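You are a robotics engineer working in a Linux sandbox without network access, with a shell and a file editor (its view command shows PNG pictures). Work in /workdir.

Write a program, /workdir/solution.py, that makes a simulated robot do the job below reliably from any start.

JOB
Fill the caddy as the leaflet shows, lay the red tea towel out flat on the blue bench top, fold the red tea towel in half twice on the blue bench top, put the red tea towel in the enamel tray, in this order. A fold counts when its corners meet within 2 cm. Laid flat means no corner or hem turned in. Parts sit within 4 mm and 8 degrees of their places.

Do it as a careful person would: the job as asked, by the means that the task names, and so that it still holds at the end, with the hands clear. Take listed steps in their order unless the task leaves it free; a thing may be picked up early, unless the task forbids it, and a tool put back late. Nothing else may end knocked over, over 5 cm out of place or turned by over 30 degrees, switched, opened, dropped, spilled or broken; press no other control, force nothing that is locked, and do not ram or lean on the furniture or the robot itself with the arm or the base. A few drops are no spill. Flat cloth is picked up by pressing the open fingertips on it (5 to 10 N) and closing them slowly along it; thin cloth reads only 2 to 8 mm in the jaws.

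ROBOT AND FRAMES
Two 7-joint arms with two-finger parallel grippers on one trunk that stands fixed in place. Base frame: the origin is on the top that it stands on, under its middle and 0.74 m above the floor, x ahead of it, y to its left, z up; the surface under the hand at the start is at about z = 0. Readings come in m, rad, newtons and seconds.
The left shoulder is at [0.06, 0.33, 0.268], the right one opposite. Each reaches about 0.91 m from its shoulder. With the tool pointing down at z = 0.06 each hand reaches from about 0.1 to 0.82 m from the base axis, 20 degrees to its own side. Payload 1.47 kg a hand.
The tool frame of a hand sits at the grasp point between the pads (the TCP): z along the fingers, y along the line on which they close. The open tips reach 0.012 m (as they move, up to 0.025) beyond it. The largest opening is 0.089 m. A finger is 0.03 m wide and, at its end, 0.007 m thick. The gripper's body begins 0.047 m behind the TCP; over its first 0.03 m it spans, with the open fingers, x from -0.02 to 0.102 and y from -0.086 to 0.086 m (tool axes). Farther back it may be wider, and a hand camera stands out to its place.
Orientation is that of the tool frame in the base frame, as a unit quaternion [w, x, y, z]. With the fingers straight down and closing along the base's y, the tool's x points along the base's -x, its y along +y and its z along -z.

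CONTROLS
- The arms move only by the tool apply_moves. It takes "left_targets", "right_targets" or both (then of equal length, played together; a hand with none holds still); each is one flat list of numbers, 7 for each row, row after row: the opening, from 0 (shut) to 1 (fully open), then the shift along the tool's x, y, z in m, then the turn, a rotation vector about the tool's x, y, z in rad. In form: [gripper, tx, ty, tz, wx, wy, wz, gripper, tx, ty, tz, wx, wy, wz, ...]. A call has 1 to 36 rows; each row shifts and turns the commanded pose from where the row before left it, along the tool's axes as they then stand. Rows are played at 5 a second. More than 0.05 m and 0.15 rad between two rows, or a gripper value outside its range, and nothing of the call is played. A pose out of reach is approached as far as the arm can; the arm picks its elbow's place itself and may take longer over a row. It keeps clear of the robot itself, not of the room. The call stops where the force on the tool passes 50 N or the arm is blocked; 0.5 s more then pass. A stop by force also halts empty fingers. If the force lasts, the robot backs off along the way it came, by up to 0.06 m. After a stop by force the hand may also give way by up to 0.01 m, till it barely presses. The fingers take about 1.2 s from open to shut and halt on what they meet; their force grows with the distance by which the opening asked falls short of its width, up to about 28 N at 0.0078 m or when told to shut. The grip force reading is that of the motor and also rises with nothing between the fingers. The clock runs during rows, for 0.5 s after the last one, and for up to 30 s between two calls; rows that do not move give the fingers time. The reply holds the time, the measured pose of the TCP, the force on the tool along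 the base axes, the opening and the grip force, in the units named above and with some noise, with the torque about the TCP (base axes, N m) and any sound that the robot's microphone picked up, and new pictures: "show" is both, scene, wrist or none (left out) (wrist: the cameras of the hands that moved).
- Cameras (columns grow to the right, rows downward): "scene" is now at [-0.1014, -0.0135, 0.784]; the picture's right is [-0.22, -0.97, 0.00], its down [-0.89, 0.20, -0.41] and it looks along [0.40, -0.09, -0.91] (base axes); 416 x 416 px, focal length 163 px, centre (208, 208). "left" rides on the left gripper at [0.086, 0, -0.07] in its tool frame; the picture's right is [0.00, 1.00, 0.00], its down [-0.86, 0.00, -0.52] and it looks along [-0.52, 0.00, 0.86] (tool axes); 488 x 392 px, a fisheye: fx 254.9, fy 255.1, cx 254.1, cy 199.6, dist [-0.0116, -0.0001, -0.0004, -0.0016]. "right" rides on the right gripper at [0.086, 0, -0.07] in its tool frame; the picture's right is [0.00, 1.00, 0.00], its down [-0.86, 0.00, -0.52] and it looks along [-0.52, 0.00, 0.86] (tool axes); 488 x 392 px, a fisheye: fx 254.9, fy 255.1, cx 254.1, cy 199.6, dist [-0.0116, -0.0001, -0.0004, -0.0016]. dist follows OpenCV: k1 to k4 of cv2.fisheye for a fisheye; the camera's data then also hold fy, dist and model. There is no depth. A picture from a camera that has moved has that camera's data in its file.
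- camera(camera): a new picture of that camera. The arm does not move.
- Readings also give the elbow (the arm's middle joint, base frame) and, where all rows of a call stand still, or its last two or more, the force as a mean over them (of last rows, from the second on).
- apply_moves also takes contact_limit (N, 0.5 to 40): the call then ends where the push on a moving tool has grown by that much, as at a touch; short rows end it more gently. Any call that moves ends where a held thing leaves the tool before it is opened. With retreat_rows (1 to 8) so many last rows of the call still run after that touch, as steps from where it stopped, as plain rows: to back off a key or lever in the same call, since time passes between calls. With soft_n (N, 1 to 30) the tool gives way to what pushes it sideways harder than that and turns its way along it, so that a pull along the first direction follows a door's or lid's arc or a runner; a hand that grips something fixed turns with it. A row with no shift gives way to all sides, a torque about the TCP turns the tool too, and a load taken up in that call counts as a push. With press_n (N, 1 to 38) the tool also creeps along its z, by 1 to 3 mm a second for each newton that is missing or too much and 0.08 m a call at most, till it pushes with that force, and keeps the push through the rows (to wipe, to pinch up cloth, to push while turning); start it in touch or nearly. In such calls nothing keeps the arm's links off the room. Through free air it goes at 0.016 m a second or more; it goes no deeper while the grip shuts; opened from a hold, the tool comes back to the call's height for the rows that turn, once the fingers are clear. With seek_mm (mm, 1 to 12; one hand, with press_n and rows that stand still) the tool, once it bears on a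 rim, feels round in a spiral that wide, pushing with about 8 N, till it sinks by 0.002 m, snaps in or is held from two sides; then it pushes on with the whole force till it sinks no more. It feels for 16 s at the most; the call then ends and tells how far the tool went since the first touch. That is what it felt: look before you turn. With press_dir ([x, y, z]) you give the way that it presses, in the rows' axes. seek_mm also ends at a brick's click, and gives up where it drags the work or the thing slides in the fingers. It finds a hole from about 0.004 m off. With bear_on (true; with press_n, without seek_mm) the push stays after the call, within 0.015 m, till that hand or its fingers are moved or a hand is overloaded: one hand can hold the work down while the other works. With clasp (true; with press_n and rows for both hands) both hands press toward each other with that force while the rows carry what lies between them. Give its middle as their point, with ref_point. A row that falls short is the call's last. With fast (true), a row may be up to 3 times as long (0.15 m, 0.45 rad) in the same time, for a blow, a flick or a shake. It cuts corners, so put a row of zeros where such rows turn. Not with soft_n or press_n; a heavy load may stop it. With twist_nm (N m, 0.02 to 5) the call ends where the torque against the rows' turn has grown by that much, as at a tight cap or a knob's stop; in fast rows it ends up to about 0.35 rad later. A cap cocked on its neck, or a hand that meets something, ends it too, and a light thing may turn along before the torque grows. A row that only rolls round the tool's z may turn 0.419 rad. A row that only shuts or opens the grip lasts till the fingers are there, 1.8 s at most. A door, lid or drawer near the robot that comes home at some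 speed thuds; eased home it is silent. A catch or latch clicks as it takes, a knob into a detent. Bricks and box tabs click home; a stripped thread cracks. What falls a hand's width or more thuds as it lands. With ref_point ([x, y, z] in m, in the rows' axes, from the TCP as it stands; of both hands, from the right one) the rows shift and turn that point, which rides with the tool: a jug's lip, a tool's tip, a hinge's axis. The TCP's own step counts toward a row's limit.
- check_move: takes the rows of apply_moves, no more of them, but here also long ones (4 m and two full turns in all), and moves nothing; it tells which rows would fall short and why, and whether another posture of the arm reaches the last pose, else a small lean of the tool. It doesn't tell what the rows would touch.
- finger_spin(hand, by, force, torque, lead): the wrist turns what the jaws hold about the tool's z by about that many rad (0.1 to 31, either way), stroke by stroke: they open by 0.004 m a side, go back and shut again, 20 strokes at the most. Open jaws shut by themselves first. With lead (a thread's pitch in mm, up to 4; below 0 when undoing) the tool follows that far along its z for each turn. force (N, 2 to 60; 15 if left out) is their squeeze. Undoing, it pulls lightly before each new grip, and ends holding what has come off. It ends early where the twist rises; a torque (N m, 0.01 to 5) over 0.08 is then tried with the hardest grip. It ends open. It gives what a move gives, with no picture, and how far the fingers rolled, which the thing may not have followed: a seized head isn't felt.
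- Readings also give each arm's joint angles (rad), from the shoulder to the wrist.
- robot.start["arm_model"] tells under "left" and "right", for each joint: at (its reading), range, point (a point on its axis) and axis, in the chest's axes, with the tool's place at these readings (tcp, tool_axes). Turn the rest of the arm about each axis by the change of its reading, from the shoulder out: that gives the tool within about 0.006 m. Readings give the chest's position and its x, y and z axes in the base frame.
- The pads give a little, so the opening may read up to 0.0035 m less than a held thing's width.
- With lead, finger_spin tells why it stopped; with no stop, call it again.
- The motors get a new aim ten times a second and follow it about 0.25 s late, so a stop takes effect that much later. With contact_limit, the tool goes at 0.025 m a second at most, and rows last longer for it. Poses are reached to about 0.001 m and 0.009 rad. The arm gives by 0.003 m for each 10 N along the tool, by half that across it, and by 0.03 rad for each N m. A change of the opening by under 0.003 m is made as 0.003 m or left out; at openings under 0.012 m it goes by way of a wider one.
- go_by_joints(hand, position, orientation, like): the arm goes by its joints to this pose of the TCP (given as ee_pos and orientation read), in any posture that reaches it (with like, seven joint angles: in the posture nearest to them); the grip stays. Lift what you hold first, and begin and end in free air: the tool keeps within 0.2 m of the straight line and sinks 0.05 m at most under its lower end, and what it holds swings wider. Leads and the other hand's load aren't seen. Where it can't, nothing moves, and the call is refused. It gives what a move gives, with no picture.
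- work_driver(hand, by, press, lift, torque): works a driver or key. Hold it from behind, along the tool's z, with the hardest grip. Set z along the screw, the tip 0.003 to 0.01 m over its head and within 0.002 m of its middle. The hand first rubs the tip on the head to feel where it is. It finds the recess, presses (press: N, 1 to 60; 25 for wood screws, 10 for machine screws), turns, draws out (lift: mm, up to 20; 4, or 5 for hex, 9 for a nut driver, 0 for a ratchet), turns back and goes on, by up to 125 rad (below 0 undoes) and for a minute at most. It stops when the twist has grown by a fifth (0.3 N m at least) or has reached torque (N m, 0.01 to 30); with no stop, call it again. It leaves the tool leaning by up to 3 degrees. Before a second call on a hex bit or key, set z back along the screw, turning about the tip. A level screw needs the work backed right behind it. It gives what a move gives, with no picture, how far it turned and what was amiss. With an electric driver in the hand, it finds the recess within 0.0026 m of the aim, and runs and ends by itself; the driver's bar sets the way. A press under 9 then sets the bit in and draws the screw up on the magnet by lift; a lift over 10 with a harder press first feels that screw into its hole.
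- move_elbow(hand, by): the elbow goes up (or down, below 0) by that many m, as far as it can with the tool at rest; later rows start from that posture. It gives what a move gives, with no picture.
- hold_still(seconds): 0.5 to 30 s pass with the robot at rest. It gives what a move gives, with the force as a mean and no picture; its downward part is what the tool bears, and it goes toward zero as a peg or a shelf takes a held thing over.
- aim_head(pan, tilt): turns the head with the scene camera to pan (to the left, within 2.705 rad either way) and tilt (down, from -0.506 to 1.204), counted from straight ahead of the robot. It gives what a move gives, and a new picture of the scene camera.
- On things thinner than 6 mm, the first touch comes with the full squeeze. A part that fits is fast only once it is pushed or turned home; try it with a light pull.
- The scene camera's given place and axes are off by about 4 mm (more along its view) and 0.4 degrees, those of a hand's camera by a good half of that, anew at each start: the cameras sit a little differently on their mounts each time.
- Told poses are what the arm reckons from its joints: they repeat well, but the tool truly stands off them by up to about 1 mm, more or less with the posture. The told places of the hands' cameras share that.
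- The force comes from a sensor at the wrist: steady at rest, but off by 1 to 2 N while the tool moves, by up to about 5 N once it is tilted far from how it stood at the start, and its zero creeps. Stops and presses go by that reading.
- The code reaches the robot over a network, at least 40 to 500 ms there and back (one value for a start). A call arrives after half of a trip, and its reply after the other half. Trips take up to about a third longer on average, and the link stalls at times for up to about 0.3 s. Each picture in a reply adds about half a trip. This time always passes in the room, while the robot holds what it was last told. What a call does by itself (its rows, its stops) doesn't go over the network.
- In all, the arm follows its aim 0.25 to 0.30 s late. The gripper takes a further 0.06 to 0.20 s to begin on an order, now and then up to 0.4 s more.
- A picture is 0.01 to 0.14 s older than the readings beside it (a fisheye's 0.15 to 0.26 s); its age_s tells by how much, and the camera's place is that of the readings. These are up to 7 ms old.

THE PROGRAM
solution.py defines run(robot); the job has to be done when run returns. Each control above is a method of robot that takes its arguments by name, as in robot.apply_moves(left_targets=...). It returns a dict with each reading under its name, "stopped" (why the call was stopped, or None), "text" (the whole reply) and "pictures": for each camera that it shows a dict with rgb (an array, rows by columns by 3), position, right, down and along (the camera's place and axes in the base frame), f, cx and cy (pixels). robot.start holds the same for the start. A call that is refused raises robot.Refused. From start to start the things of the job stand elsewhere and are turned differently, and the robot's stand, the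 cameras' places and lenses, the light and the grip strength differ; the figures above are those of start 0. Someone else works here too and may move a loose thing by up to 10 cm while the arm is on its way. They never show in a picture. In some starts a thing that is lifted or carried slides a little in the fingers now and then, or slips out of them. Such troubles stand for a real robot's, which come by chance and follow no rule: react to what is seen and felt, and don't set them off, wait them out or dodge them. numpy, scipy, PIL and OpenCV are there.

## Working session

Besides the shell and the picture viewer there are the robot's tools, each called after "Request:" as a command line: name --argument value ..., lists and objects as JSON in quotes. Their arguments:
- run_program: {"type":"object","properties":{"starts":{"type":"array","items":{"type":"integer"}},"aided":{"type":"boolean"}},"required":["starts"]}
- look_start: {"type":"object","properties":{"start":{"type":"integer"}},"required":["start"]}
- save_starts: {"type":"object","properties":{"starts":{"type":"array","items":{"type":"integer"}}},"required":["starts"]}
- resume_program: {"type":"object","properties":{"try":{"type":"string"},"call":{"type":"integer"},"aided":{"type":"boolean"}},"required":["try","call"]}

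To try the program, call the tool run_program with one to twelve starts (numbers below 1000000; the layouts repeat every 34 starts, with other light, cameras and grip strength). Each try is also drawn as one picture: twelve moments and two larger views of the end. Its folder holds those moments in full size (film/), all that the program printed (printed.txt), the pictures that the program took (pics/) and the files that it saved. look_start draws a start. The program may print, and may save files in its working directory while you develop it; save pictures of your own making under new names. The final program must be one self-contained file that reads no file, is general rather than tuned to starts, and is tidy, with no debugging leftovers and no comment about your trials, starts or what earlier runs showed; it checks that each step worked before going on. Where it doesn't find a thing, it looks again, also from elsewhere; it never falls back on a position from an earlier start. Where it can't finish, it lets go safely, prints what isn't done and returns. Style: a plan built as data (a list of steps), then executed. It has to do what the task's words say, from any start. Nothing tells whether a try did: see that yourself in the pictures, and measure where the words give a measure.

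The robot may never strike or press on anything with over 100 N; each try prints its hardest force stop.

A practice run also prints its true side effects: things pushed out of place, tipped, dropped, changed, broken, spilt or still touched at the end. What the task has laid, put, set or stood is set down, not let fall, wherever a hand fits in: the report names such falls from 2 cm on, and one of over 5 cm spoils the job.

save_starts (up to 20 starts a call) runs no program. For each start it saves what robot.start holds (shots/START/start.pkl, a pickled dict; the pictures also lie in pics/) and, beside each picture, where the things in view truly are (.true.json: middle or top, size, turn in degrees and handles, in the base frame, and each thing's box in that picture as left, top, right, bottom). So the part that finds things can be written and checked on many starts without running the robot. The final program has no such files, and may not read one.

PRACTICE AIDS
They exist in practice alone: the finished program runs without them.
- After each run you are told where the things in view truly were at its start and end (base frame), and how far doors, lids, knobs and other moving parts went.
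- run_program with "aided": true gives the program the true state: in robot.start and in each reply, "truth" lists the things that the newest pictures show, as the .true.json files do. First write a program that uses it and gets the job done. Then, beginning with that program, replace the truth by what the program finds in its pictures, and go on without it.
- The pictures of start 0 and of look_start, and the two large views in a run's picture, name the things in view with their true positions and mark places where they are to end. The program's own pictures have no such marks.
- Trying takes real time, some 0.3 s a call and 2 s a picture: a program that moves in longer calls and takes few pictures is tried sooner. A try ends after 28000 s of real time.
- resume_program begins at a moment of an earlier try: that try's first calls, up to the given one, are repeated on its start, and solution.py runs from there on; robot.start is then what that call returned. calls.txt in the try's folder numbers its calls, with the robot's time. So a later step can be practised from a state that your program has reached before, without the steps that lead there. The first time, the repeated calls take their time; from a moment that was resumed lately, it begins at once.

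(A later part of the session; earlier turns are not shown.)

View /tmp/o.png

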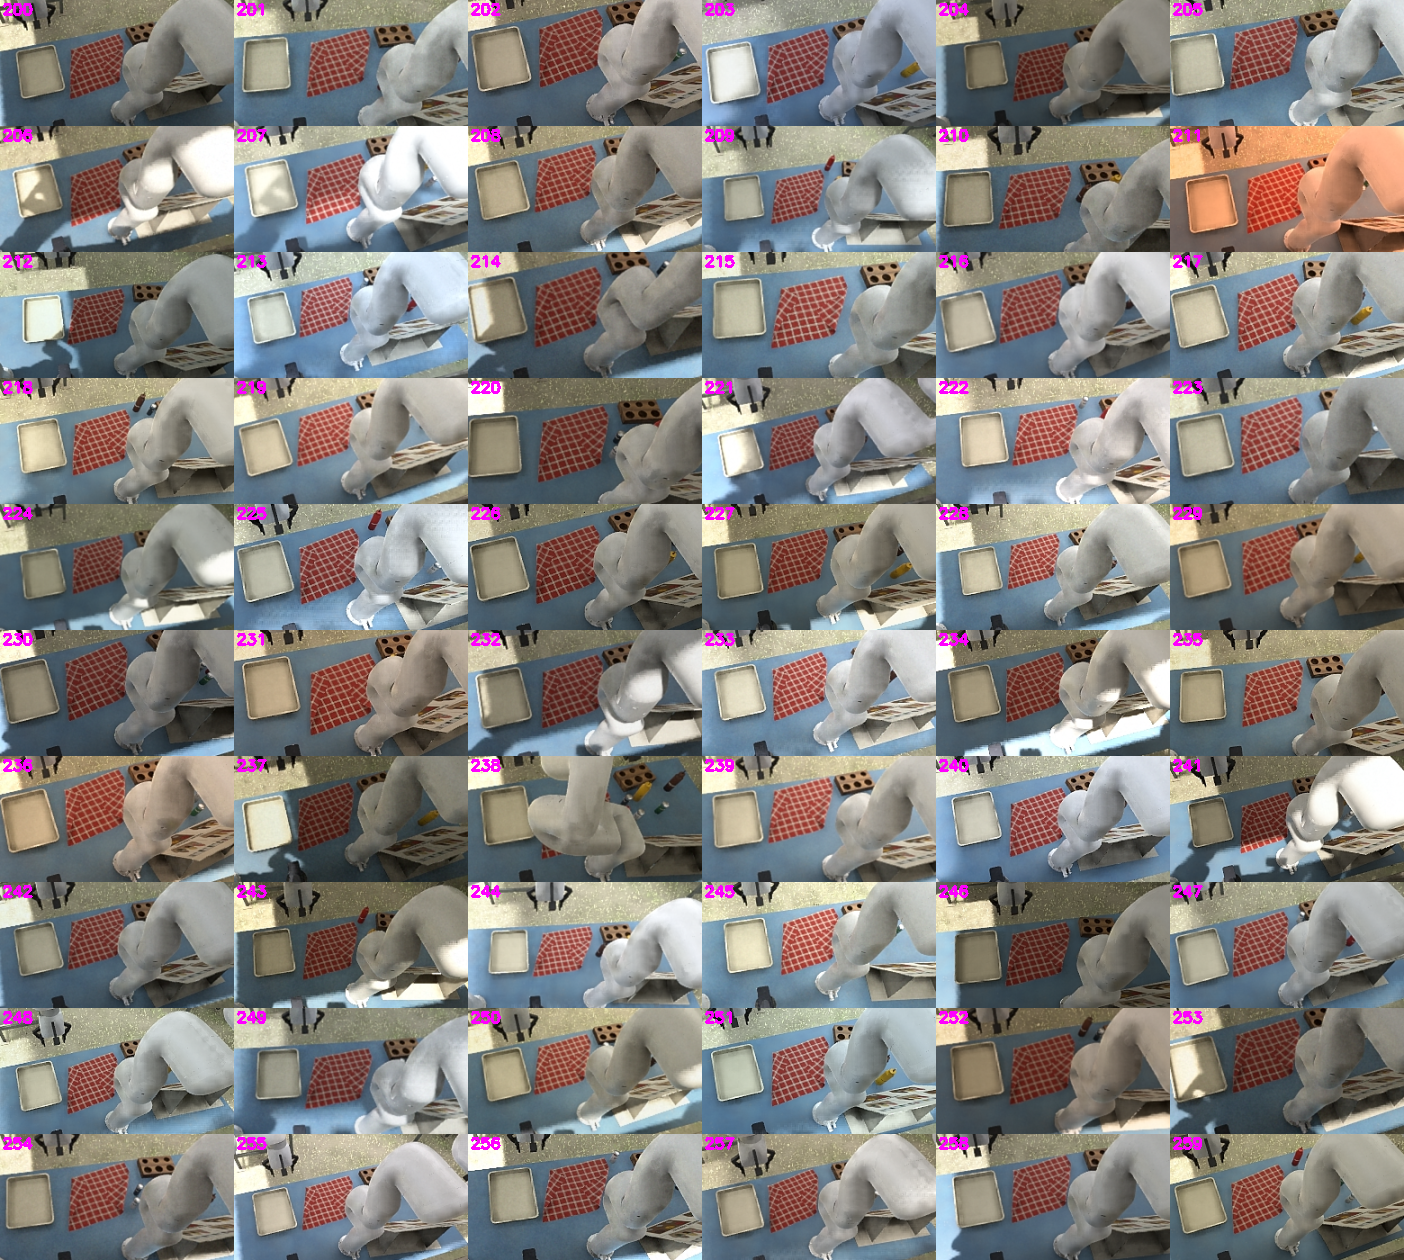

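```bash
cd /workdir; ls runs | tail -3; wc -l dev/src/*; cat dev/build.sh; cat dev/src/10_core.py
```

```text
083_start234
083_start241
083_start243
  299 dev/src/10_core.py
  132 dev/src/20_view.py
  144 dev/src/30_caddy.py
  277 dev/src/35_fill.py
  124 dev/src/40_cloth.py
  363 dev/src/45_fold.py
   51 dev/src/90_main.py
    6 dev/src/97_exp.py
    2 dev/src/98_known.py
   99 dev/src/99_debug.py
 1497 total
#!/bin/bash
# build.sh 'line'...  : dev build with a custom run(); 'main' : the real run() with logging; no arguments: the final program
cd /workdir
if [ $# -eq 0 ]; then python3 dev/final.py; else
cat dev/src/[1-9]*.py > solution.py
{ echo; echo 'main=run'; echo 'def run(robot):'; echo '    robot=Spy(robot)'; echo '    try:'; for l in "$@"; do echo "        $l"; done; echo '    except Exception: log("CRASH",traceback.format_exc())'; } >> solution.py
fi; python3 -m py_compile solution.py
"""Fill the sauce caddy, lay the tea towel flat, fold it twice and put it in the enamel tray.

Lengths are in metres and angles in radians, in the robot's base frame.
"""
import re
from collections import namedtuple
from contextlib import suppress
from functools import partial

import cv2
import numpy as np
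from scipy.optimize import least_squares
from scipy.spatial.distance import cdist
from scipy.spatial.transform import Rotation

rad = np.radians
LEFT, RIGHT = HANDS = ("left", "right")
OPEN = 0.089            # widest opening of the jaws
ELBOW_BACK = -0.075     # the elbows stay ahead of this x, clear of what stands behind the robot


class Failed(Exception):
    """A step cannot go on as planned."""


# ---------------------------------------------------------------- geometry

def vec(*values):
    return np.hstack(values).astype(float)


def length(v):
    return float(np.linalg.norm(v))


def unit(v):
    return np.asarray(v, float) / length(v)


def heading(v):
    return float(np.arctan2(v[1], v[0]))


def ray(angle):
    return vec(np.cos(angle), np.sin(angle))


def turned(points, angle):
    c, s = np.cos(angle), np.sin(angle)
    return np.asarray(points, float) @ np.array([[c, s], [-s, c]])


def across(v):
    """The direction a quarter turn to the left of v."""
    return vec(-v[1], v[0])


def wrap(angle):
    return (angle + np.pi) % (2 * np.pi) - np.pi


def spin(rotvec):
    return Rotation.from_rotvec(rotvec).as_matrix()


def rotvec_of(matrix):
    return Rotation.from_matrix(matrix).as_rotvec()


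def at_height(points, z):
    points = np.asarray(points, float)
    return np.concatenate([points, np.broadcast_to(z, points.shape[:-1])[..., None]], -1)


def down(yaw, lean=0.0, toward=None):
    """Tool axes with the fingers down and the camera toward yaw; the hand's top leans toward a direction."""
    c, s = np.cos(yaw), np.sin(yaw)
    toward = ray(yaw) if toward is None else toward
    return spin(lean * vec(across(toward), 0)) @ np.array([[c, s, 0], [s, -c, 0], [0, 0, -1.0]])


def yaw_of(axes):
    return heading(axes[:2, 0] + across(axes[:2, 1]))


def lean_of(axes):
    """How far the hand's top leans toward its camera."""
    return -np.arcsin(axes[2, 0])


def tip_reach(width):
    """How far the fingertips stand beyond the TCP at this opening."""
    return 0.026 - 0.013 * (width / OPEN) ** 2.5


Pose = namedtuple("Pose", "point axes width", defaults=[None])


# ---------------------------------------------------------------- the robot

class Arm:
    """Kinematic model of one arm, to choose postures and to foresee where the links will go."""

    def __init__(self, start, hand):
        model, chest = start["arm_model"][hand], np.array(start["chest position"])
        self.zero, self.limits = np.array(model["at"]), np.array(model["range"])
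        self.axes = np.array([unit(axis) for axis in model["axis"]])
        self.points = np.array(model["point"]) + chest
        self.tool = Pose(np.array(model["tcp"]) + chest, np.array(model["tool_axes"]).T)
        self.base = self.points[0, :2]
        self.sign = 1 if hand == RIGHT else -1

    def links(self, joints):
        """The tool's pose, and a point and the axis of each joint."""
        turns = spin(self.axes * (joints - self.zero)[:, None])
        frame, shift, points, axes = np.eye(3), np.zeros(3), [], []
        for point, axis, turn in zip(self.points, self.axes, turns):
            points.append(frame @ point + shift)
            axes.append(frame @ axis)
            shift, frame = shift + frame @ (point - turn @ point), frame @ turn
        return Pose(frame @ self.tool.point + shift, frame @ self.tool.axes), np.array(points), np.array(axes)

    def solve(self, joints, pose, swing=None):
        """Joints for a pose, by least motion from the given ones; swing puts the elbow that far to the left."""
        side = vec(across(unit(pose.point[:2] - self.base)), 0)
        for _ in range(60):
            tool, points, axes = self.links(joints)
            error = vec(pose.point - tool.point, rotvec_of(pose.axes @ tool.axes.T))
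            jacobian = np.vstack([np.cross(axes, tool.point - points).T, axes.T])
            if swing is not None:
                error = vec(error, np.clip(swing - (points[3] - points[1]) @ side, -0.02, 0.02))
                jacobian = np.vstack([jacobian, vec(np.cross(axes[:3], points[3] - points[:3]) @ side, 0, 0, 0, 0)])
            if np.abs(error).max() < 5e-4:
                return joints
            step = jacobian.T @ np.linalg.solve(jacobian @ jacobian.T + 1e-4 * np.eye(len(error)), error)
            joints = joints + step * min(1, 0.25 / np.abs(step).max())
        return None

    def posture(self, pose, swing=0.0):
        """Joints for a pose with the elbow up, swung outward where it would stand too far back."""
        bearing = heading(pose.point[:2] - self.base)
        joints = vec(self.sign * bearing, 0.1, 0, 2.0, 0, 1.1, -self.sign * wrap(yaw_of(pose.axes) - bearing))
        for extra in np.arange(0, 0.13, 0.04):
            joints = self.solve(joints, pose, swing - np.sign(bearing) * extra)
            if joints is None or (np.abs(joints - self.limits.mean(1)) > np.ptp(self.limits, axis=1) / 2 - 0.05).any():
                return None
            if self.links(joints)[1][3, 0] > ELBOW_BACK + 0.02:
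                return joints
        return None

    def best_swing(self, path):
        """The elbow's swing at a path's start that keeps it from going too far back on the way."""
        def least_x(swing):
            joints, least = self.posture(path[0], swing), ELBOW_BACK + 0.03
            for pose in path[1:]:
                joints = None if joints is None else self.solve(joints, pose)
                least = -1 if joints is None else min(least, self.links(joints)[1][3, 0])
            return least
        return max((0.0, 0.04, -0.04, 0.08, -0.08), key=least_x)

    def balls(self, joints):
        """Centres and radii of balls that fill the arm and its hand."""
        tool, points, _ = self.links(joints)
        hand = tool.point + np.array([[0, 0, -0.27], [0, 0, -0.12], [0, -0.04, -0.07], [0, 0.04, -0.07],
                                      [0.03, 0, -0.12], [0.082, 0, -0.08]]) @ tool.axes.T
        rods = [(points[1], points[3], 0.055), (points[3], points[5], 0.05), (points[5], points[6], 0.05),
                (*hand[0:2], 0.05), (*hand[2:4], 0.035), (*hand[4:6], 0.028)]
        return (np.vstack([np.linspace(a, b, 9) for a, b, _ in rods]), np.repeat([r for _, _, r in rods], 9))


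class Rig:
    """The robot's controls, in terms of poses in the base frame."""

    def __init__(self, robot):
        self.robot, self.reply = robot, robot.start
        self.arms = {hand: Arm(robot.start, hand) for hand in HANDS}
        self.width = {hand: 0.0 if self.read(hand, "finger_force") > 5 else min(OPEN, self.read(hand, "gripper_width"))
                      for hand in HANDS}
        self.mount = {hand: np.zeros(6) for hand in HANDS}

    def read(self, hand, what):
        return self.reply[f"{hand}_{what}"]

    def pose(self, hand):
        w, x, y, z = self.read(hand, "orientation")
        return Pose(np.array(self.read(hand, "ee_pos")), Rotation.from_quat([x, y, z, w]).as_matrix(), self.width[hand])

    def look(self, hand):
        tool = self.pose(hand)._replace(width=self.read(hand, "gripper_width"))
        return View(self.robot.camera(camera=hand)["pictures"][hand], self.mount[hand], tool)

    def foresee(self, paths):
        """Refuse paths on which an elbow would go too far back or the arms would meet."""
        joints = {hand: np.array(self.read(hand, "joint angles")) for hand in HANDS}
        count = len(next(iter(paths.values())))
        room_now = None
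        for index in [*range(0, count - 1, 2), count - 1]:
            for hand in paths:
                joints[hand] = self.arms[hand].solve(joints[hand], paths[hand][index])
                if joints[hand] is None:
                    raise Failed(f"a pose is out of the {hand} arm's reach")
            (a, ra), (b, rb) = (self.arms[hand].balls(joints[hand]) for hand in HANDS)
            room = (min(self.arms[hand].links(joints[hand])[1][3, 0] for hand in paths) - ELBOW_BACK,
                    (np.linalg.norm(a[:, None] - b, axis=2) - ra[:, None] - rb).min())
            room_now = room_now or room
            if any(later < min(0, now - 0.003) for later, now in zip(room, room_now)):
                raise Failed("the arms have no room for a move")

    def play(self, paths, **options):
        """Play one row between each two poses of each hand's path. With contact_limit, tells if it touched."""
        self.foresee(paths)
        rows = {hand: [vec(b.width / OPEN, a.axes.T @ (b.point - a.point), rotvec_of(a.axes.T @ b.axes))
                       for a, b in zip(path, path[1:])] for hand, path in paths.items()}
        laden = any(map(self.holds, paths))
        for first in range(0, len(next(iter(rows.values()))), 36):
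            targets = {f"{hand}_targets": vec(*rows[hand][first:first + 36]).tolist() for hand in rows}
            self.reply = self.robot.apply_moves(**targets, **options)
            self.width.update({hand: paths[hand][:first + 37][-1].width for hand in paths})
            stop = self.reply["stopped"]
            if stop and "left the tool" in stop and not laden:      # cloth that only clung to the fingers
                row = first + int(re.search(r"row (\d+)|$", stop)[1] or 1)
                return self.move({hand: path[row:] for hand, path in paths.items()}, **options)
            if stop and ("left the tool" in stop or not {"contact_limit", "seek_mm"} & set(options)):
                raise Failed(stop)
            if stop:
                return True
            if "out of reach" in self.reply["text"] or "meet the other arm" in self.reply["text"]:
                raise Failed("a pose is out of reach")
        return False

    def move(self, goals, step=0.04, turn=0.14, rest=0, **options):
        """Take each hand through its poses in straight lines, after resting for some rows."""
        paths = {hand: [self.pose(hand)] * (1 + rest) for hand in goals}
        for poses in zip(*goals.values()):
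            legs = [(paths[hand], paths[hand][-1], pose, rotvec_of(pose.axes @ paths[hand][-1].axes.T))
                    for hand, pose in zip(goals, poses)]
            count = max(1, *(int(np.ceil(max(length(b.point - a.point) / step, length(w) / turn)))
                             for _, a, b, w in legs))
            for path, a, b, w in legs:
                width = a.width if b.width is None else b.width
                path += [Pose(a.point + (b.point - a.point) * t, spin(w * t) @ a.axes, width)
                         for t in np.arange(1, count + 1) / count]
        return self.play(paths, **options)

    def shift(self, hands, offset, width=None, **options):
        poses = {hand: self.pose(hand) for hand in hands}
        return self.move({hand: [Pose(p.point + offset, p.axes, width)] for hand, p in poses.items()}, **options)

    def rise(self, hands, z, **options):
        """Move hands straight up or down to a height."""
        poses = {hand: self.pose(hand) for hand in hands}
        return self.move({hand: [Pose(vec(p.point[:2], z), p.axes)] for hand, p in poses.items()}, **options)

    def swing(self, hand, goal, **options):
        """Go straight to a pose, turning the hand the way round that its wrist allows."""
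        start, base = self.pose(hand), self.arms[hand].base
        bearings = [heading(p.point[:2] - base) for p in (start, goal)]
        yaws = [yaw_of(p.axes) for p in (start, goal)]
        turn = wrap(yaws[1] - bearings[1]) - wrap(yaws[0] - bearings[0]) + wrap(bearings[1] - bearings[0])
        half = Pose((start.point + goal.point) / 2, spin([0, 0, turn / 2]) @ start.axes, goal.width)
        return self.move({hand: [half, goal] if abs(turn) > 2 else [goal]}, **options)

    def travel(self, hand, goal, swing=0.0):
        """Take an empty hand through free air to a pose, with the arm in a known posture."""
        floor = max(0.12, min(goal.point[2], 0.2))
        if self.pose(hand).point[2] < floor - 0.01:
            self.rise([hand], floor)
        joints = self.arms[hand].posture(goal, swing)
        if joints is None:
            raise Failed(f"a pose is out of the {hand} arm's reach")
        x, y, z, w = Rotation.from_matrix(goal.axes).as_quat()
        try:
            self.reply = self.robot.go_by_joints(hand=hand, position=goal.point.tolist(),
                                                 orientation=[w, x, y, z], like=joints.tolist())
        except self.robot.Refused:
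            self.swing(hand, Pose(goal.point, goal.axes))
        if self.reply["stopped"]:
            raise Failed(self.reply["stopped"])

    def holds(self, hand):
        """Whether shut jaws have something between them; on thin cloth their force reads low."""
        width = self.read(hand, "gripper_width")
        return self.width[hand] == 0 and width > 0.001 and (width < 0.015 or self.read(hand, "finger_force") > 5)

    def withdraw(self, hand):
        """Lift an empty hand clear and set it upright; close to its base it stays lower, for its elbow's sake."""
        point, axes, _ = self.pose(hand)
        top = 0.2 if length(point[:2] - self.arms[hand].base) > 0.3 or point[1] < -0.5 else 0.09
        self.move({hand: [Pose(vec(point[:2], z), turn) for z, turn in (
            (max(point[2], min(point[2] + 0.06, top)), axes), (max(point[2], top), down(yaw_of(axes), max(lean_of(axes), 0))))]})

    def let_go(self, hands):
        """Lower whatever the hands hold till it rests, open them and lift them clear."""
        holding = [hand for hand in hands if self.holds(hand)]
        if holding:
            self.rise(holding, 0.028, step=0.01, contact_limit=3)
        for hand in hands:
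            self.shift([hand], 0, width=min(self.read(hand, "gripper_width") + 0.02, OPEN))
            self.withdraw(hand)
```

```bash
cd /workdir; cat dev/src/45_fold.py
```

```text
# ---------------------------------------------------------------- working the towel

CAMERA = vec(0.086, 0, -0.07)       # where a hand's camera rides, in the tool frame
PARKED = Pose(vec(0.33, 0.5, 0.2), down(0))
INWARD = {LEFT: rad(-90), RIGHT: rad(90)}
STRIP_SIZE = vec(0.155, 0.457)
SPREAD = dict(width=0.085, force=5, step=0.011)     # open fingertips slide folded layers as one
FLAT, FOLDED_ONCE, FOLDED_TWICE = ((0.22, 0.3), (0.42, 0.55)), ((0.145, 0.43), (0.185, 0.5)), ((0.145, 0.21), (0.205, 0.26))


def by_tip(tip, axes, width=None):
    """The pose that puts the middle between the fingertips at a point."""
    return Pose(tip - tip_reach(width or 0) * axes[:, 2], axes, width)


def by_finger(tip, axes, width, side):
    """The pose that puts the tip of the finger on one side at a point."""
    return by_tip(tip - axes[:, 1] * np.sign(axes[:2, 1] @ side) * max(width, 0.004) / 2, axes, width)


class Folding:
    """Lays the towel flat, folds it and puts it in the tray. It is always measured with the right hand's camera."""

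    def __init__(self, rig, filling):
        self.rig, self.filling = rig, filling
        self.tray = self.edge = self.cloth = self.overhanging = None

    # -- looking

    def park(self):
        if length(self.rig.pose(LEFT).point - PARKED.point) > 0.01:
            self.rig.travel(LEFT, PARKED)

    def look(self, point, height, yaw=0.0):
        """A view from a height with a point in its middle, and the left hand out of the way."""
        self.park()
        self.lift(RIGHT, vec(point, 0.2))
        self.rig.travel(RIGHT, Pose(vec(point + 0.26 * height * ray(yaw), height) - down(yaw) @ CAMERA, down(yaw)))
        return self.rig.look(RIGHT)

    def lift(self, hand, point):
        """Take a low right hand to a point, rising only there: close to its base, its elbow would go too far back."""
        here = self.rig.pose(hand)
        if hand == RIGHT and here.point[2] < 0.11:
            self.rig.move({hand: [Pose(vec(point[:2], z), here.axes) for z in (0.09, point[2])]})

    def see_tray(self):
        self.tray = find_tray([self.look(vec(0.38, 0.05), 0.4, rad(90))])
        self.tray = find_tray([self.look(self.tray.centre, 0.3, rad(90))])
        log("TRAY", error_tray(self.tray))

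    def see(self, centre, height=0.38, yaw=0.0):
        """Measure the towel, from further places while a part of it is out of sight."""
        views = [self.look(centre, height, yaw)]
        self.cloth = Cloth(views)
        for side in (1, -1):
            if not self.cloth.whole:
                views.append(self.look(vec(0.4, centre[1] + 0.1 * side), 0.38, side * rad(90)))
                self.cloth = Cloth(views)
        note(self.cloth)
        return self.cloth

    def obstacles(self):
        """The tray's walls and the things at the caddy's end of the bench, as balls."""
        walls = [at_height(at_height(self.tray.sides().reshape(-1, 2), z), radius) for z, radius in ((0.01, 0), (TRAY_TOP - TRAY_LIP, TRAY_LIP))]
        return np.vstack([self.filling.obstacles(), *walls])

    def berth(self, wish, margin):
        """The box nearest to a wished one that keeps a margin from all other things, or as much of it as can be."""
        balls = self.obstacles()
        things = np.vstack([balls[balls[:, 2] < 0.02], *(vec(arm.base, 0, 0.055) for arm in self.rig.arms.values())])
        shifts = grid(np.arange(-0.02, 0.001, 0.004), np.arange(-0.06, 0.061, 0.001)).reshape(-1, 2)
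        rooms = (wish.outside(things[:, :2] - shifts[:, None]) - things[:, 3]).min(1)
        best = np.argmax(4 * np.minimum(rooms, margin) - np.linalg.norm(shifts, axis=1))
        log("BERTH", wish.centre + shifts[best], "room %.3f" % rooms[best])
        return wish._replace(centre=wish.centre + shifts[best])

    # -- what the hands do

    def fingertips(self, paths, width=0.0):
        """Paths of (point, yaw) as poses just over the cloth; a hand leans over its fingers' flat side to reach far."""
        poses = {}
        for hand, path in paths.items():
            home, side = self.rig.arms[hand].base - path[0][0], across(ray(path[0][1]))
            lean = np.clip((length(home) - 0.68) / 0.15, 0, 0.35)
            poses[hand] = [self.aside(by_tip(vec(point, 0.008), down(yaw, lean, side * np.sign(side @ home)), width))[0]
                           for point, yaw in path]
        return poses

    def aside(self, *poses):
        """Poses of a hand, moved along the bench as little as it takes to be clear of the other things."""
        balls = self.obstacles()
        for shift in sorted(np.arange(-0.024, 0.025, 0.003), key=abs):
            moved = [pose._replace(point=pose.point + (0, shift, 0)) for pose in poses]
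            if all(clearance(pose, balls) > 0.005 for pose in moved):
                if abs(shift) > 0.001: log("ASIDE %.3f" % shift, poses[0].point)
                return moved
        raise NoRoom("there is no room for a hand at the towel")

    def come_down(self, paths):
        """Bring hands from above to the starts of their paths, with the arms posed to follow these."""
        for hand in sorted(paths, reverse=True):
            first, last = paths[hand][0], paths[hand][-1]
            way = [Pose(vec(first.point[:2], 0.12), first.axes), *paths[hand], raised(last, 0.03)]
            self.lift(hand, way[0].point)
            self.rig.travel(hand, way[0], self.rig.arms[hand].best_swing(way))
        self.rig.move({hand: [raised(path[0], 0.04)] for hand, path in paths.items()}, step=0.03)
        if self.rig.move({hand: [raised(path[0], 0.004)] for hand, path in paths.items()}, step=0.005, contact_limit=8):
            raise Failed("something is in the way of a hand")
        self.rig.move({hand: path[:1] for hand, path in paths.items()})
        return paths

    def draw(self, paths, force=4, step=0.006):
        """Press the fingertips on the cloth and draw it along."""
        self.rig.move({hand: path[1:] for hand, path in paths.items()}, step=step, turn=0.06, rest=5, press_n=force)
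        self.rig.rise(paths, 0.06)

    def slide(self, boxes, holds, width=0.0, **options):
        """Draw the whole towel from box to box; holds gives each hand's (point, yaw) in the box's frame."""
        paths = {hand: [(box.at(point), box.angle + yaw) for box in boxes] for hand, (point, yaw) in holds.items()}
        self.draw(self.come_down(self.fingertips(paths, width)), **options)

    def pinch(self, edges, outward, reach, width, lean):
        """Grip the cloth by its edge: one finger stays on it, the other pushes the edge up against that one."""
        widths = [width] * 5 + [*np.linspace(width, 0.016, int((width - 0.016) / 0.004) + 2), 0, 0, 0]
        paths = {hand: [by_tip(vec(point + (max(w, 0.003) / 2 - reach) * outward, 0.008), down(yaw, lean, outward))._replace(width=w)
                        for w in widths] for hand, (point, yaw) in edges.items()}
        self.rig.play(self.come_down({hand: self.aside(*path) for hand, path in paths.items()}), press_n=8)
        self.check_grip(edges)

    def scoop(self, point, ahead, depth):
        """Pass a finger of the right hand under an edge that hangs over the bench's, turn it up and shut the jaws."""
        rig, yaw = self.rig, heading(across(ahead))

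        def under(out, z, width=0.085):
            return by_finger(vec(point + out * ahead, z), down(yaw, rad(33), ahead), width, ahead)

        inmost = max(0.007 - depth, self.edge + 0.005 - point[0])
        rig.travel(RIGHT, Pose(vec(point, 0.15), down(yaw)))
        rig.move({RIGHT: [under(0.015, 0.03), under(0.015, -0.034), under(inmost + 0.005, -0.034)]}, step=0.02)
        if rig.move({RIGHT: [under(inmost, -0.025), under(inmost, -0.012), under(inmost - 0.002, 0.001), under(-depth, 0.007)]},
                    step=0.003, contact_limit=12):
            self.edge += 0.003
            rig.shift([RIGHT], vec(0.03 * ahead, 0))
            raise Failed("the finger has met the bench's edge")
        rig.play({RIGHT: [under(-depth, 0.007, width) for width in (*np.linspace(0.085, 0.014, 9), 0, 0)]})
        self.check_grip([RIGHT])

    def check_grip(self, hands):
        log("GRIP", [self.rig.read(hand, "gripper_width") for hand in hands])
        if not all(map(self.rig.holds, hands)):
            raise Failed("the towel is not in the jaws")

    def station(self, hand, ahead, point, z, lean=0):
        """Fingertips at a place, with the hand's top leaning ahead by some degrees, as far as the arm's reach allows."""
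        limits = (vec(0.235, 0.725) - length(point - self.rig.arms[hand].base)) / 0.3
        return self.aside(by_tip(vec(point, z), down(heading(ahead) + INWARD[hand], np.clip(rad(lean), *limits), ahead), 0.0))[0]

    def carry(self, ahead, ways, step=0.02):
        """Take held edges through stations, and feel that they are still held."""
        self.rig.move({hand: [self.station(hand, ahead, *station) for station in way] for hand, way in ways.items()},
                      step=step, turn=0.1)
        self.check_grip(ways)

    def unhand(self, hands, outward, width):
        """Open the jaws slowly, following the edge as it drops, and lift the hands off."""
        poses = {hand: self.rig.pose(hand) for hand in hands}
        self.rig.play({hand: [Pose(pose.point + vec(outward * w / 4, 0), pose.axes, w)
                              for w in (0, 0, *np.linspace(0.013, width, 4), width)] for hand, pose in poses.items()})
        self.rig.shift(hands, 0.04 * UP, step=0.014)

    def pat(self, spots, ahead):
        """Smooth down edges that stand up, coming from ahead of them."""
        way = ((0.032, 0.05), (0.032, 0.016), (0.01, 0.005))
        self.rig.move({hand: [self.station(hand, ahead, point + out * ahead, z) for out, z in way]
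                       for hand, point in spots.items()}, step=0.012)
        self.rig.shift(spots, 0, rest=3, press_n=6)
        self.rig.rise(spots, 0.06)

    def check_size(self, bounds, trouble):
        """Fail unless the sides of the towel's box, the shorter one first, are within bounds."""
        size = np.sort(self.cloth.box.size)
        if (size < bounds[0]).any() or (size > bounds[1]).any():
            raise Failed(f"{trouble}: it covers {size[0]:.3f} by {size[1]:.3f} m")

    # -- laying it flat

    def open_flap(self, flap):
        """Draw a turned-in corner out, across the nearer side first, while the other hand pins the cloth behind it."""
        rig, box, (depth, corner, outward) = self.rig, self.cloth.opened(), flap
        local = turned(outward, -box.angle)
        insets = np.array([(0.045, 0.008), (0.02, 0.012)])[:, ::1 if abs(local[1]) > abs(local[0]) else -1]
        way = [corner - (2 * depth - 0.031) * outward, *(corner - turned(insets * np.sign(local), box.angle))]
        pin = box.nearest(corner - max(0.39, 2 * depth + 0.15) * outward, inset=0.04)
        yaw = heading(across(outward) * np.sign(-outward[1]))
        hand, other = (LEFT, RIGHT) if outward[1] > 0 else (RIGHT, LEFT)
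        log("FLAP depth %.3f" % depth, way[0], outward)
        paths = self.come_down(self.fingertips({hand: [(point, yaw) for point in way], other: [(pin, yaw)]}))
        rig.shift([other], 0, rest=4, press_n=8, bear_on=True)
        self.draw({hand: paths[hand]}, step=0.012)
        rig.rise([other], 0.08)

    def square_up(self, goal):
        """Draw two corners to their places: those of a side that falls short, or else the one farthest off and its opposite."""
        now, inward = self.cloth.corners, goal.corners(0.03) - goal.corners()
        sides = {pair: length(now[pair[0]] - now[pair[1]]) for pair in ((FAR_LEFT, FAR_RIGHT), (NEAR_LEFT, NEAR_RIGHT))}
        pair = min(sides, key=sides.get)
        if sides[pair] > TOWEL_SIZE[1] - 0.04:
            pair = (NEAR_LEFT, FAR_RIGHT) if np.linalg.norm(now - goal.corners(), axis=1).argmax() % 2 else (FAR_LEFT, NEAR_RIGHT)
        log("SQUARE", pair)
        paths = {hand: [(points[corner] + inward[corner], goal.angle + INWARD[hand]) for points in (now, goal.corners())]
                 for hand, corner in zip(HANDS, pair)}
        self.draw(self.come_down(self.fingertips(paths)))

    def lay_flat(self):
        """Slide the towel to a free place, open its turned-in corners and draw it square."""
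        self.see_tray()
        y = self.tray.centre[1] - 0.22
        self.edge = find_bench_edge([self.look(vec(0.53, y), 0.25, rad(90))], y)
        log("EDGE %.4f" % self.edge)
        goal = self.berth(Box(vec(self.edge - 0.186, self.tray.centre[1] - 0.35), 0.0, TOWEL_SIZE), 0.012)
        squared = False
        for attempt in range(12):
            cloth = self.see(goal.centre)
            self.check_size(FLAT, "the towel cannot be opened")
            box = cloth.opened()
            flaps = [flap for flap in map(cloth.flap, (NEAR_RIGHT, NEAR_LEFT, FAR_RIGHT, FAR_LEFT))
                     if flap.depth > (0.026 if squared else 0.045)]
            errors = np.linalg.norm(cloth.corners - goal.corners(), axis=1)
            log("FLAPS", np.array([cloth.flap(k).depth for k in range(4)]), errors, "dent %.4f" % -cloth.box.outside(cloth.outline).min())
            squared = False
            if np.linalg.norm(box.corners() - goal.corners(), axis=1).max() > (0.05 if attempt else 0.008):
                self.slide([box, goal], {LEFT: ((-0.105, 0.11), rad(-25)), RIGHT: ((0.105, -0.165), rad(-25))})
            elif flaps:
                for flap in flaps:
                    self.open_flap(flap)
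            elif errors.max() > 0.011:
                self.square_up(goal)
                squared = True
            else:
                return
        raise Failed("the towel does not lie flat")

    # -- folding it

    def fold_lengthwise(self):
        """Carry the two far corners over to the near ones."""
        box, corners = self.cloth.box, self.cloth.corners
        ahead = ray(box.angle)
        inward = {hand: ray(box.angle + INWARD[hand]) for hand in HANDS}
        far = {LEFT: corners[FAR_LEFT], RIGHT: corners[FAR_RIGHT]}
        near = {LEFT: corners[NEAR_LEFT], RIGHT: corners[NEAR_RIGHT]}
        held = dict.fromkeys(HANDS, 0.036)      # how much cloth is rolled up in the jaws
        up = (0, 0.022), (0.07, 0.042), (0.24, 0.075), (0.45, 0.112)
        over = (0.56, 0.116), (0.75, 0.088)
        landing = (0.9, 0.052), (0.98, 0.028), (1, 0.012)

        def arc(hands, *stations):
            ends = {hand: np.array([far[hand] - 0.035 * ahead, near[hand] + held[hand] * ahead]) + inset[hand] for hand in hands}
            self.carry(ahead, {hand: [((1 - share, share) @ ends[hand], z, -10 * share) for share, z in stations] for hand in hands})

        self.pinch({hand: (far[hand] + 0.015 * inward[hand], heading(inward[hand])) for hand in HANDS}, ahead, 0.035, 0.047, rad(1.5))
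        inset = {hand: (self.rig.pose(hand).point[:2] - far[hand]) @ inward[hand] * inward[hand] for hand in HANDS}
        try:
            arc(HANDS, *up, *over)
        except Failed:
            if any(map(self.rig.holds, HANDS)):
                arc(list(filter(self.rig.holds, HANDS)), (0.45, 0.09), (0.15, 0.06), (0, 0.02))
            raise
        for retries in (2, 1, 0):
            near = {hand: corner_below(self.rig.look(hand), near[hand], -ahead - 0.6 * inward[hand]) for hand in HANDS}
            arc(HANDS, *landing)
            past = {hand: overlap(self.rig.look(hand), near[hand], ahead, inward[hand]) for hand in HANDS}
            log("PAST", np.round([1000 * p for p in past.values()]))
            if not retries or max(map(abs, past.values())) < 0.006:
                break
            arc(HANDS, *landing[::-1], *over[::-1])
            held = {hand: np.clip(held[hand] + past[hand], 0.02, 0.062) for hand in HANDS}
            arc(HANDS, *over)
        self.unhand(HANDS, -ahead, 0.06)
        self.pat({hand: near[hand] + inset[hand] for hand in HANDS}, ahead)
        self.see(box.centre)
        self.check_size(FOLDED_ONCE, "the towel is not folded in half")

    def hang_over_edge(self):
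        """Slide the folded towel till its far end hangs over the bench's edge as wished; that end droops, so go by the other."""
        goal = self.overhanging
        for _ in range(4):
            box = self.see(goal.centre, 0.32, rad(90)).box
            out = self.cloth.end(-1)[0] - (goal.centre[0] - goal.size[0] / 2)
            log("OUT %.3f" % out, "far %.3f" % (self.cloth.end(1)[0] - self.edge), "%.1f" % np.degrees(box.angle))
            if -0.006 < out < 0.008 and abs(box.angle) < rad(8):
                return
            if self.tray.outside(self.cloth.outline).min() < 0:
                break
            self.slide([box, Box(box.centre - (out + 0.002 * np.sign(out), 0), 0.0, box.size)],
                       {RIGHT: ((box.size[0] / 2 - 0.12, 0), INWARD[RIGHT])}, **SPREAD)
        raise Failed("the towel's end does not hang over the bench's edge")

    def turn_strip(self):
        """Turn the folded strip a quarter turn, so that one end hangs a little over the bench's far edge."""
        box = self.cloth.box
        end = vec(self.edge + 0.02 - STRIP_SIZE[1] / 2, min(self.tray.centre[1] - 0.22, -0.14))
        self.overhanging = Box(end, 0.0, STRIP_SIZE[::-1])
        way = [self.berth(Box(box.centre + (end - box.centre) * share, rad(angle), STRIP_SIZE), 0.012)
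               for angle, share in ((10, 0), (20, 0), (45, (0.1, 0.1)), (70, (0.6, 0.55)))]
        self.slide([box, *way, Box(end, rad(90), STRIP_SIZE)],
                   {LEFT: ((0, 0.15), INWARD[LEFT]), RIGHT: ((0, -0.15), INWARD[RIGHT])}, **SPREAD)
        self.hang_over_edge()

    def fold_across(self):
        """Scoop up the end that hangs over the edge, as one turns a page, and carry it over to the other end."""
        box, corners = self.cloth.box, self.cloth.corners
        ahead, left = ray(box.angle), across(ray(box.angle))

        def arc(corner, *stations):
            self.carry(ahead, {RIGHT: [(corner + out * ahead + (0.052 + aside) * left, z, lean) for out, aside, z, lean in stations]})

        self.check_size(FOLDED_ONCE, "the first fold has not held")
        self.scoop(corners[FAR_RIGHT] + 0.052 * left + 0.002 * ahead, ahead, 0.025)
        pull = 0.718 - corners[FAR_RIGHT, 0]
        arc(corners[FAR_RIGHT], (-0.015, 0, 0.023, 30), (0.022, 0, 0.04, 15), (pull, 0, 0.075, 0))
        near = corners[NEAR_RIGHT] + (pull + 0.045) * ahead - 0.015 * left
        arc(near, (0.31, 0, 0.13, 0), (0.22, 0.025, 0.15, 0), (0.145, 0.035, 0.11, -10))
        near = corner_below(self.rig.look(RIGHT), near, -ahead - left)
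        arc(near, (0.075, 0.035, 0.052, -20), (0.04, 0.014, 0.025, -20), (0.025, 0, 0.016, -20), (0.02, 0, 0.016, -20))
        self.unhand([RIGHT], -ahead, 0.05)
        self.see(near + 0.115 * ahead + 0.08 * left, 0.28, rad(90))
        self.check_size(FOLDED_TWICE, "the towel is not folded twice")

    # -- into the tray

    def turn_stack(self):
        """Turn the folded towel half round, so that its four hems hang a little over the bench's far edge."""
        box = self.cloth.box
        middle = vec(self.edge - 0.19, min(self.tray.centre[1] - 0.28, -0.19))
        size = vec(length(self.cloth.end(1) - self.cloth.end(-1)), box.size[1])
        self.overhanging = Box(vec(self.edge + 0.027 - size[0] / 2, middle[1]), 0.0, size)
        way = [Box(centre, angle, size) for centre, angle in (
            (middle, box.angle), (middle, rad(90)), (middle, rad(180)), (self.overhanging.centre + (0.005, 0), rad(180)))]
        self.slide([box, *way], {RIGHT: ((0, 0), rad(-90))}, **SPREAD)
        self.hang_over_edge()

    def put_in_tray(self):
        """Scoop up all four hems, lift the towel and lay it out along the tray's floor."""
        box = self.cloth.box
        self.check_size(FOLDED_TWICE, "the second fold has not held")
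        self.see_tray()
        ahead, side = ray(box.angle), box.size[1] / 2 - 0.07
        start = self.cloth.end(1) + side * across(ahead)
        self.scoop(start, ahead, 0.035)
        self.carry(ahead, {RIGHT: [(start - back * ahead, z, lean) for back, z, lean in (
            (0.032, 0.03, 30), (0.055, 0.11, 15), (0.12, 0.2, 0), (0.19, 0.26, 0))]})
        self.carry(ray(self.tray.angle), {RIGHT: [(self.tray.at((x, side)), z, lean) for x, z, lean in (
            (-0.13, 0.26, 0), (-0.115, 0.205, 0), (-0.055, 0.163, 5), (0.022, 0.097, 15), (0.065, 0.045, 25), (0.078, 0.022, 25))]}, step=0.016)
        self.unhand([RIGHT], ray(self.tray.angle), 0.04)
        self.see(self.tray.centre, 0.3, rad(90))
        log("RIM %.4f" % self.tray.outside(self.cloth.outline).max())
        self.check_size(FOLDED_TWICE, "the towel has not stayed folded")
        if self.tray.outside(self.cloth.outline).max() > 0.005:
            raise Failed("the towel hangs over the tray's rim")
```

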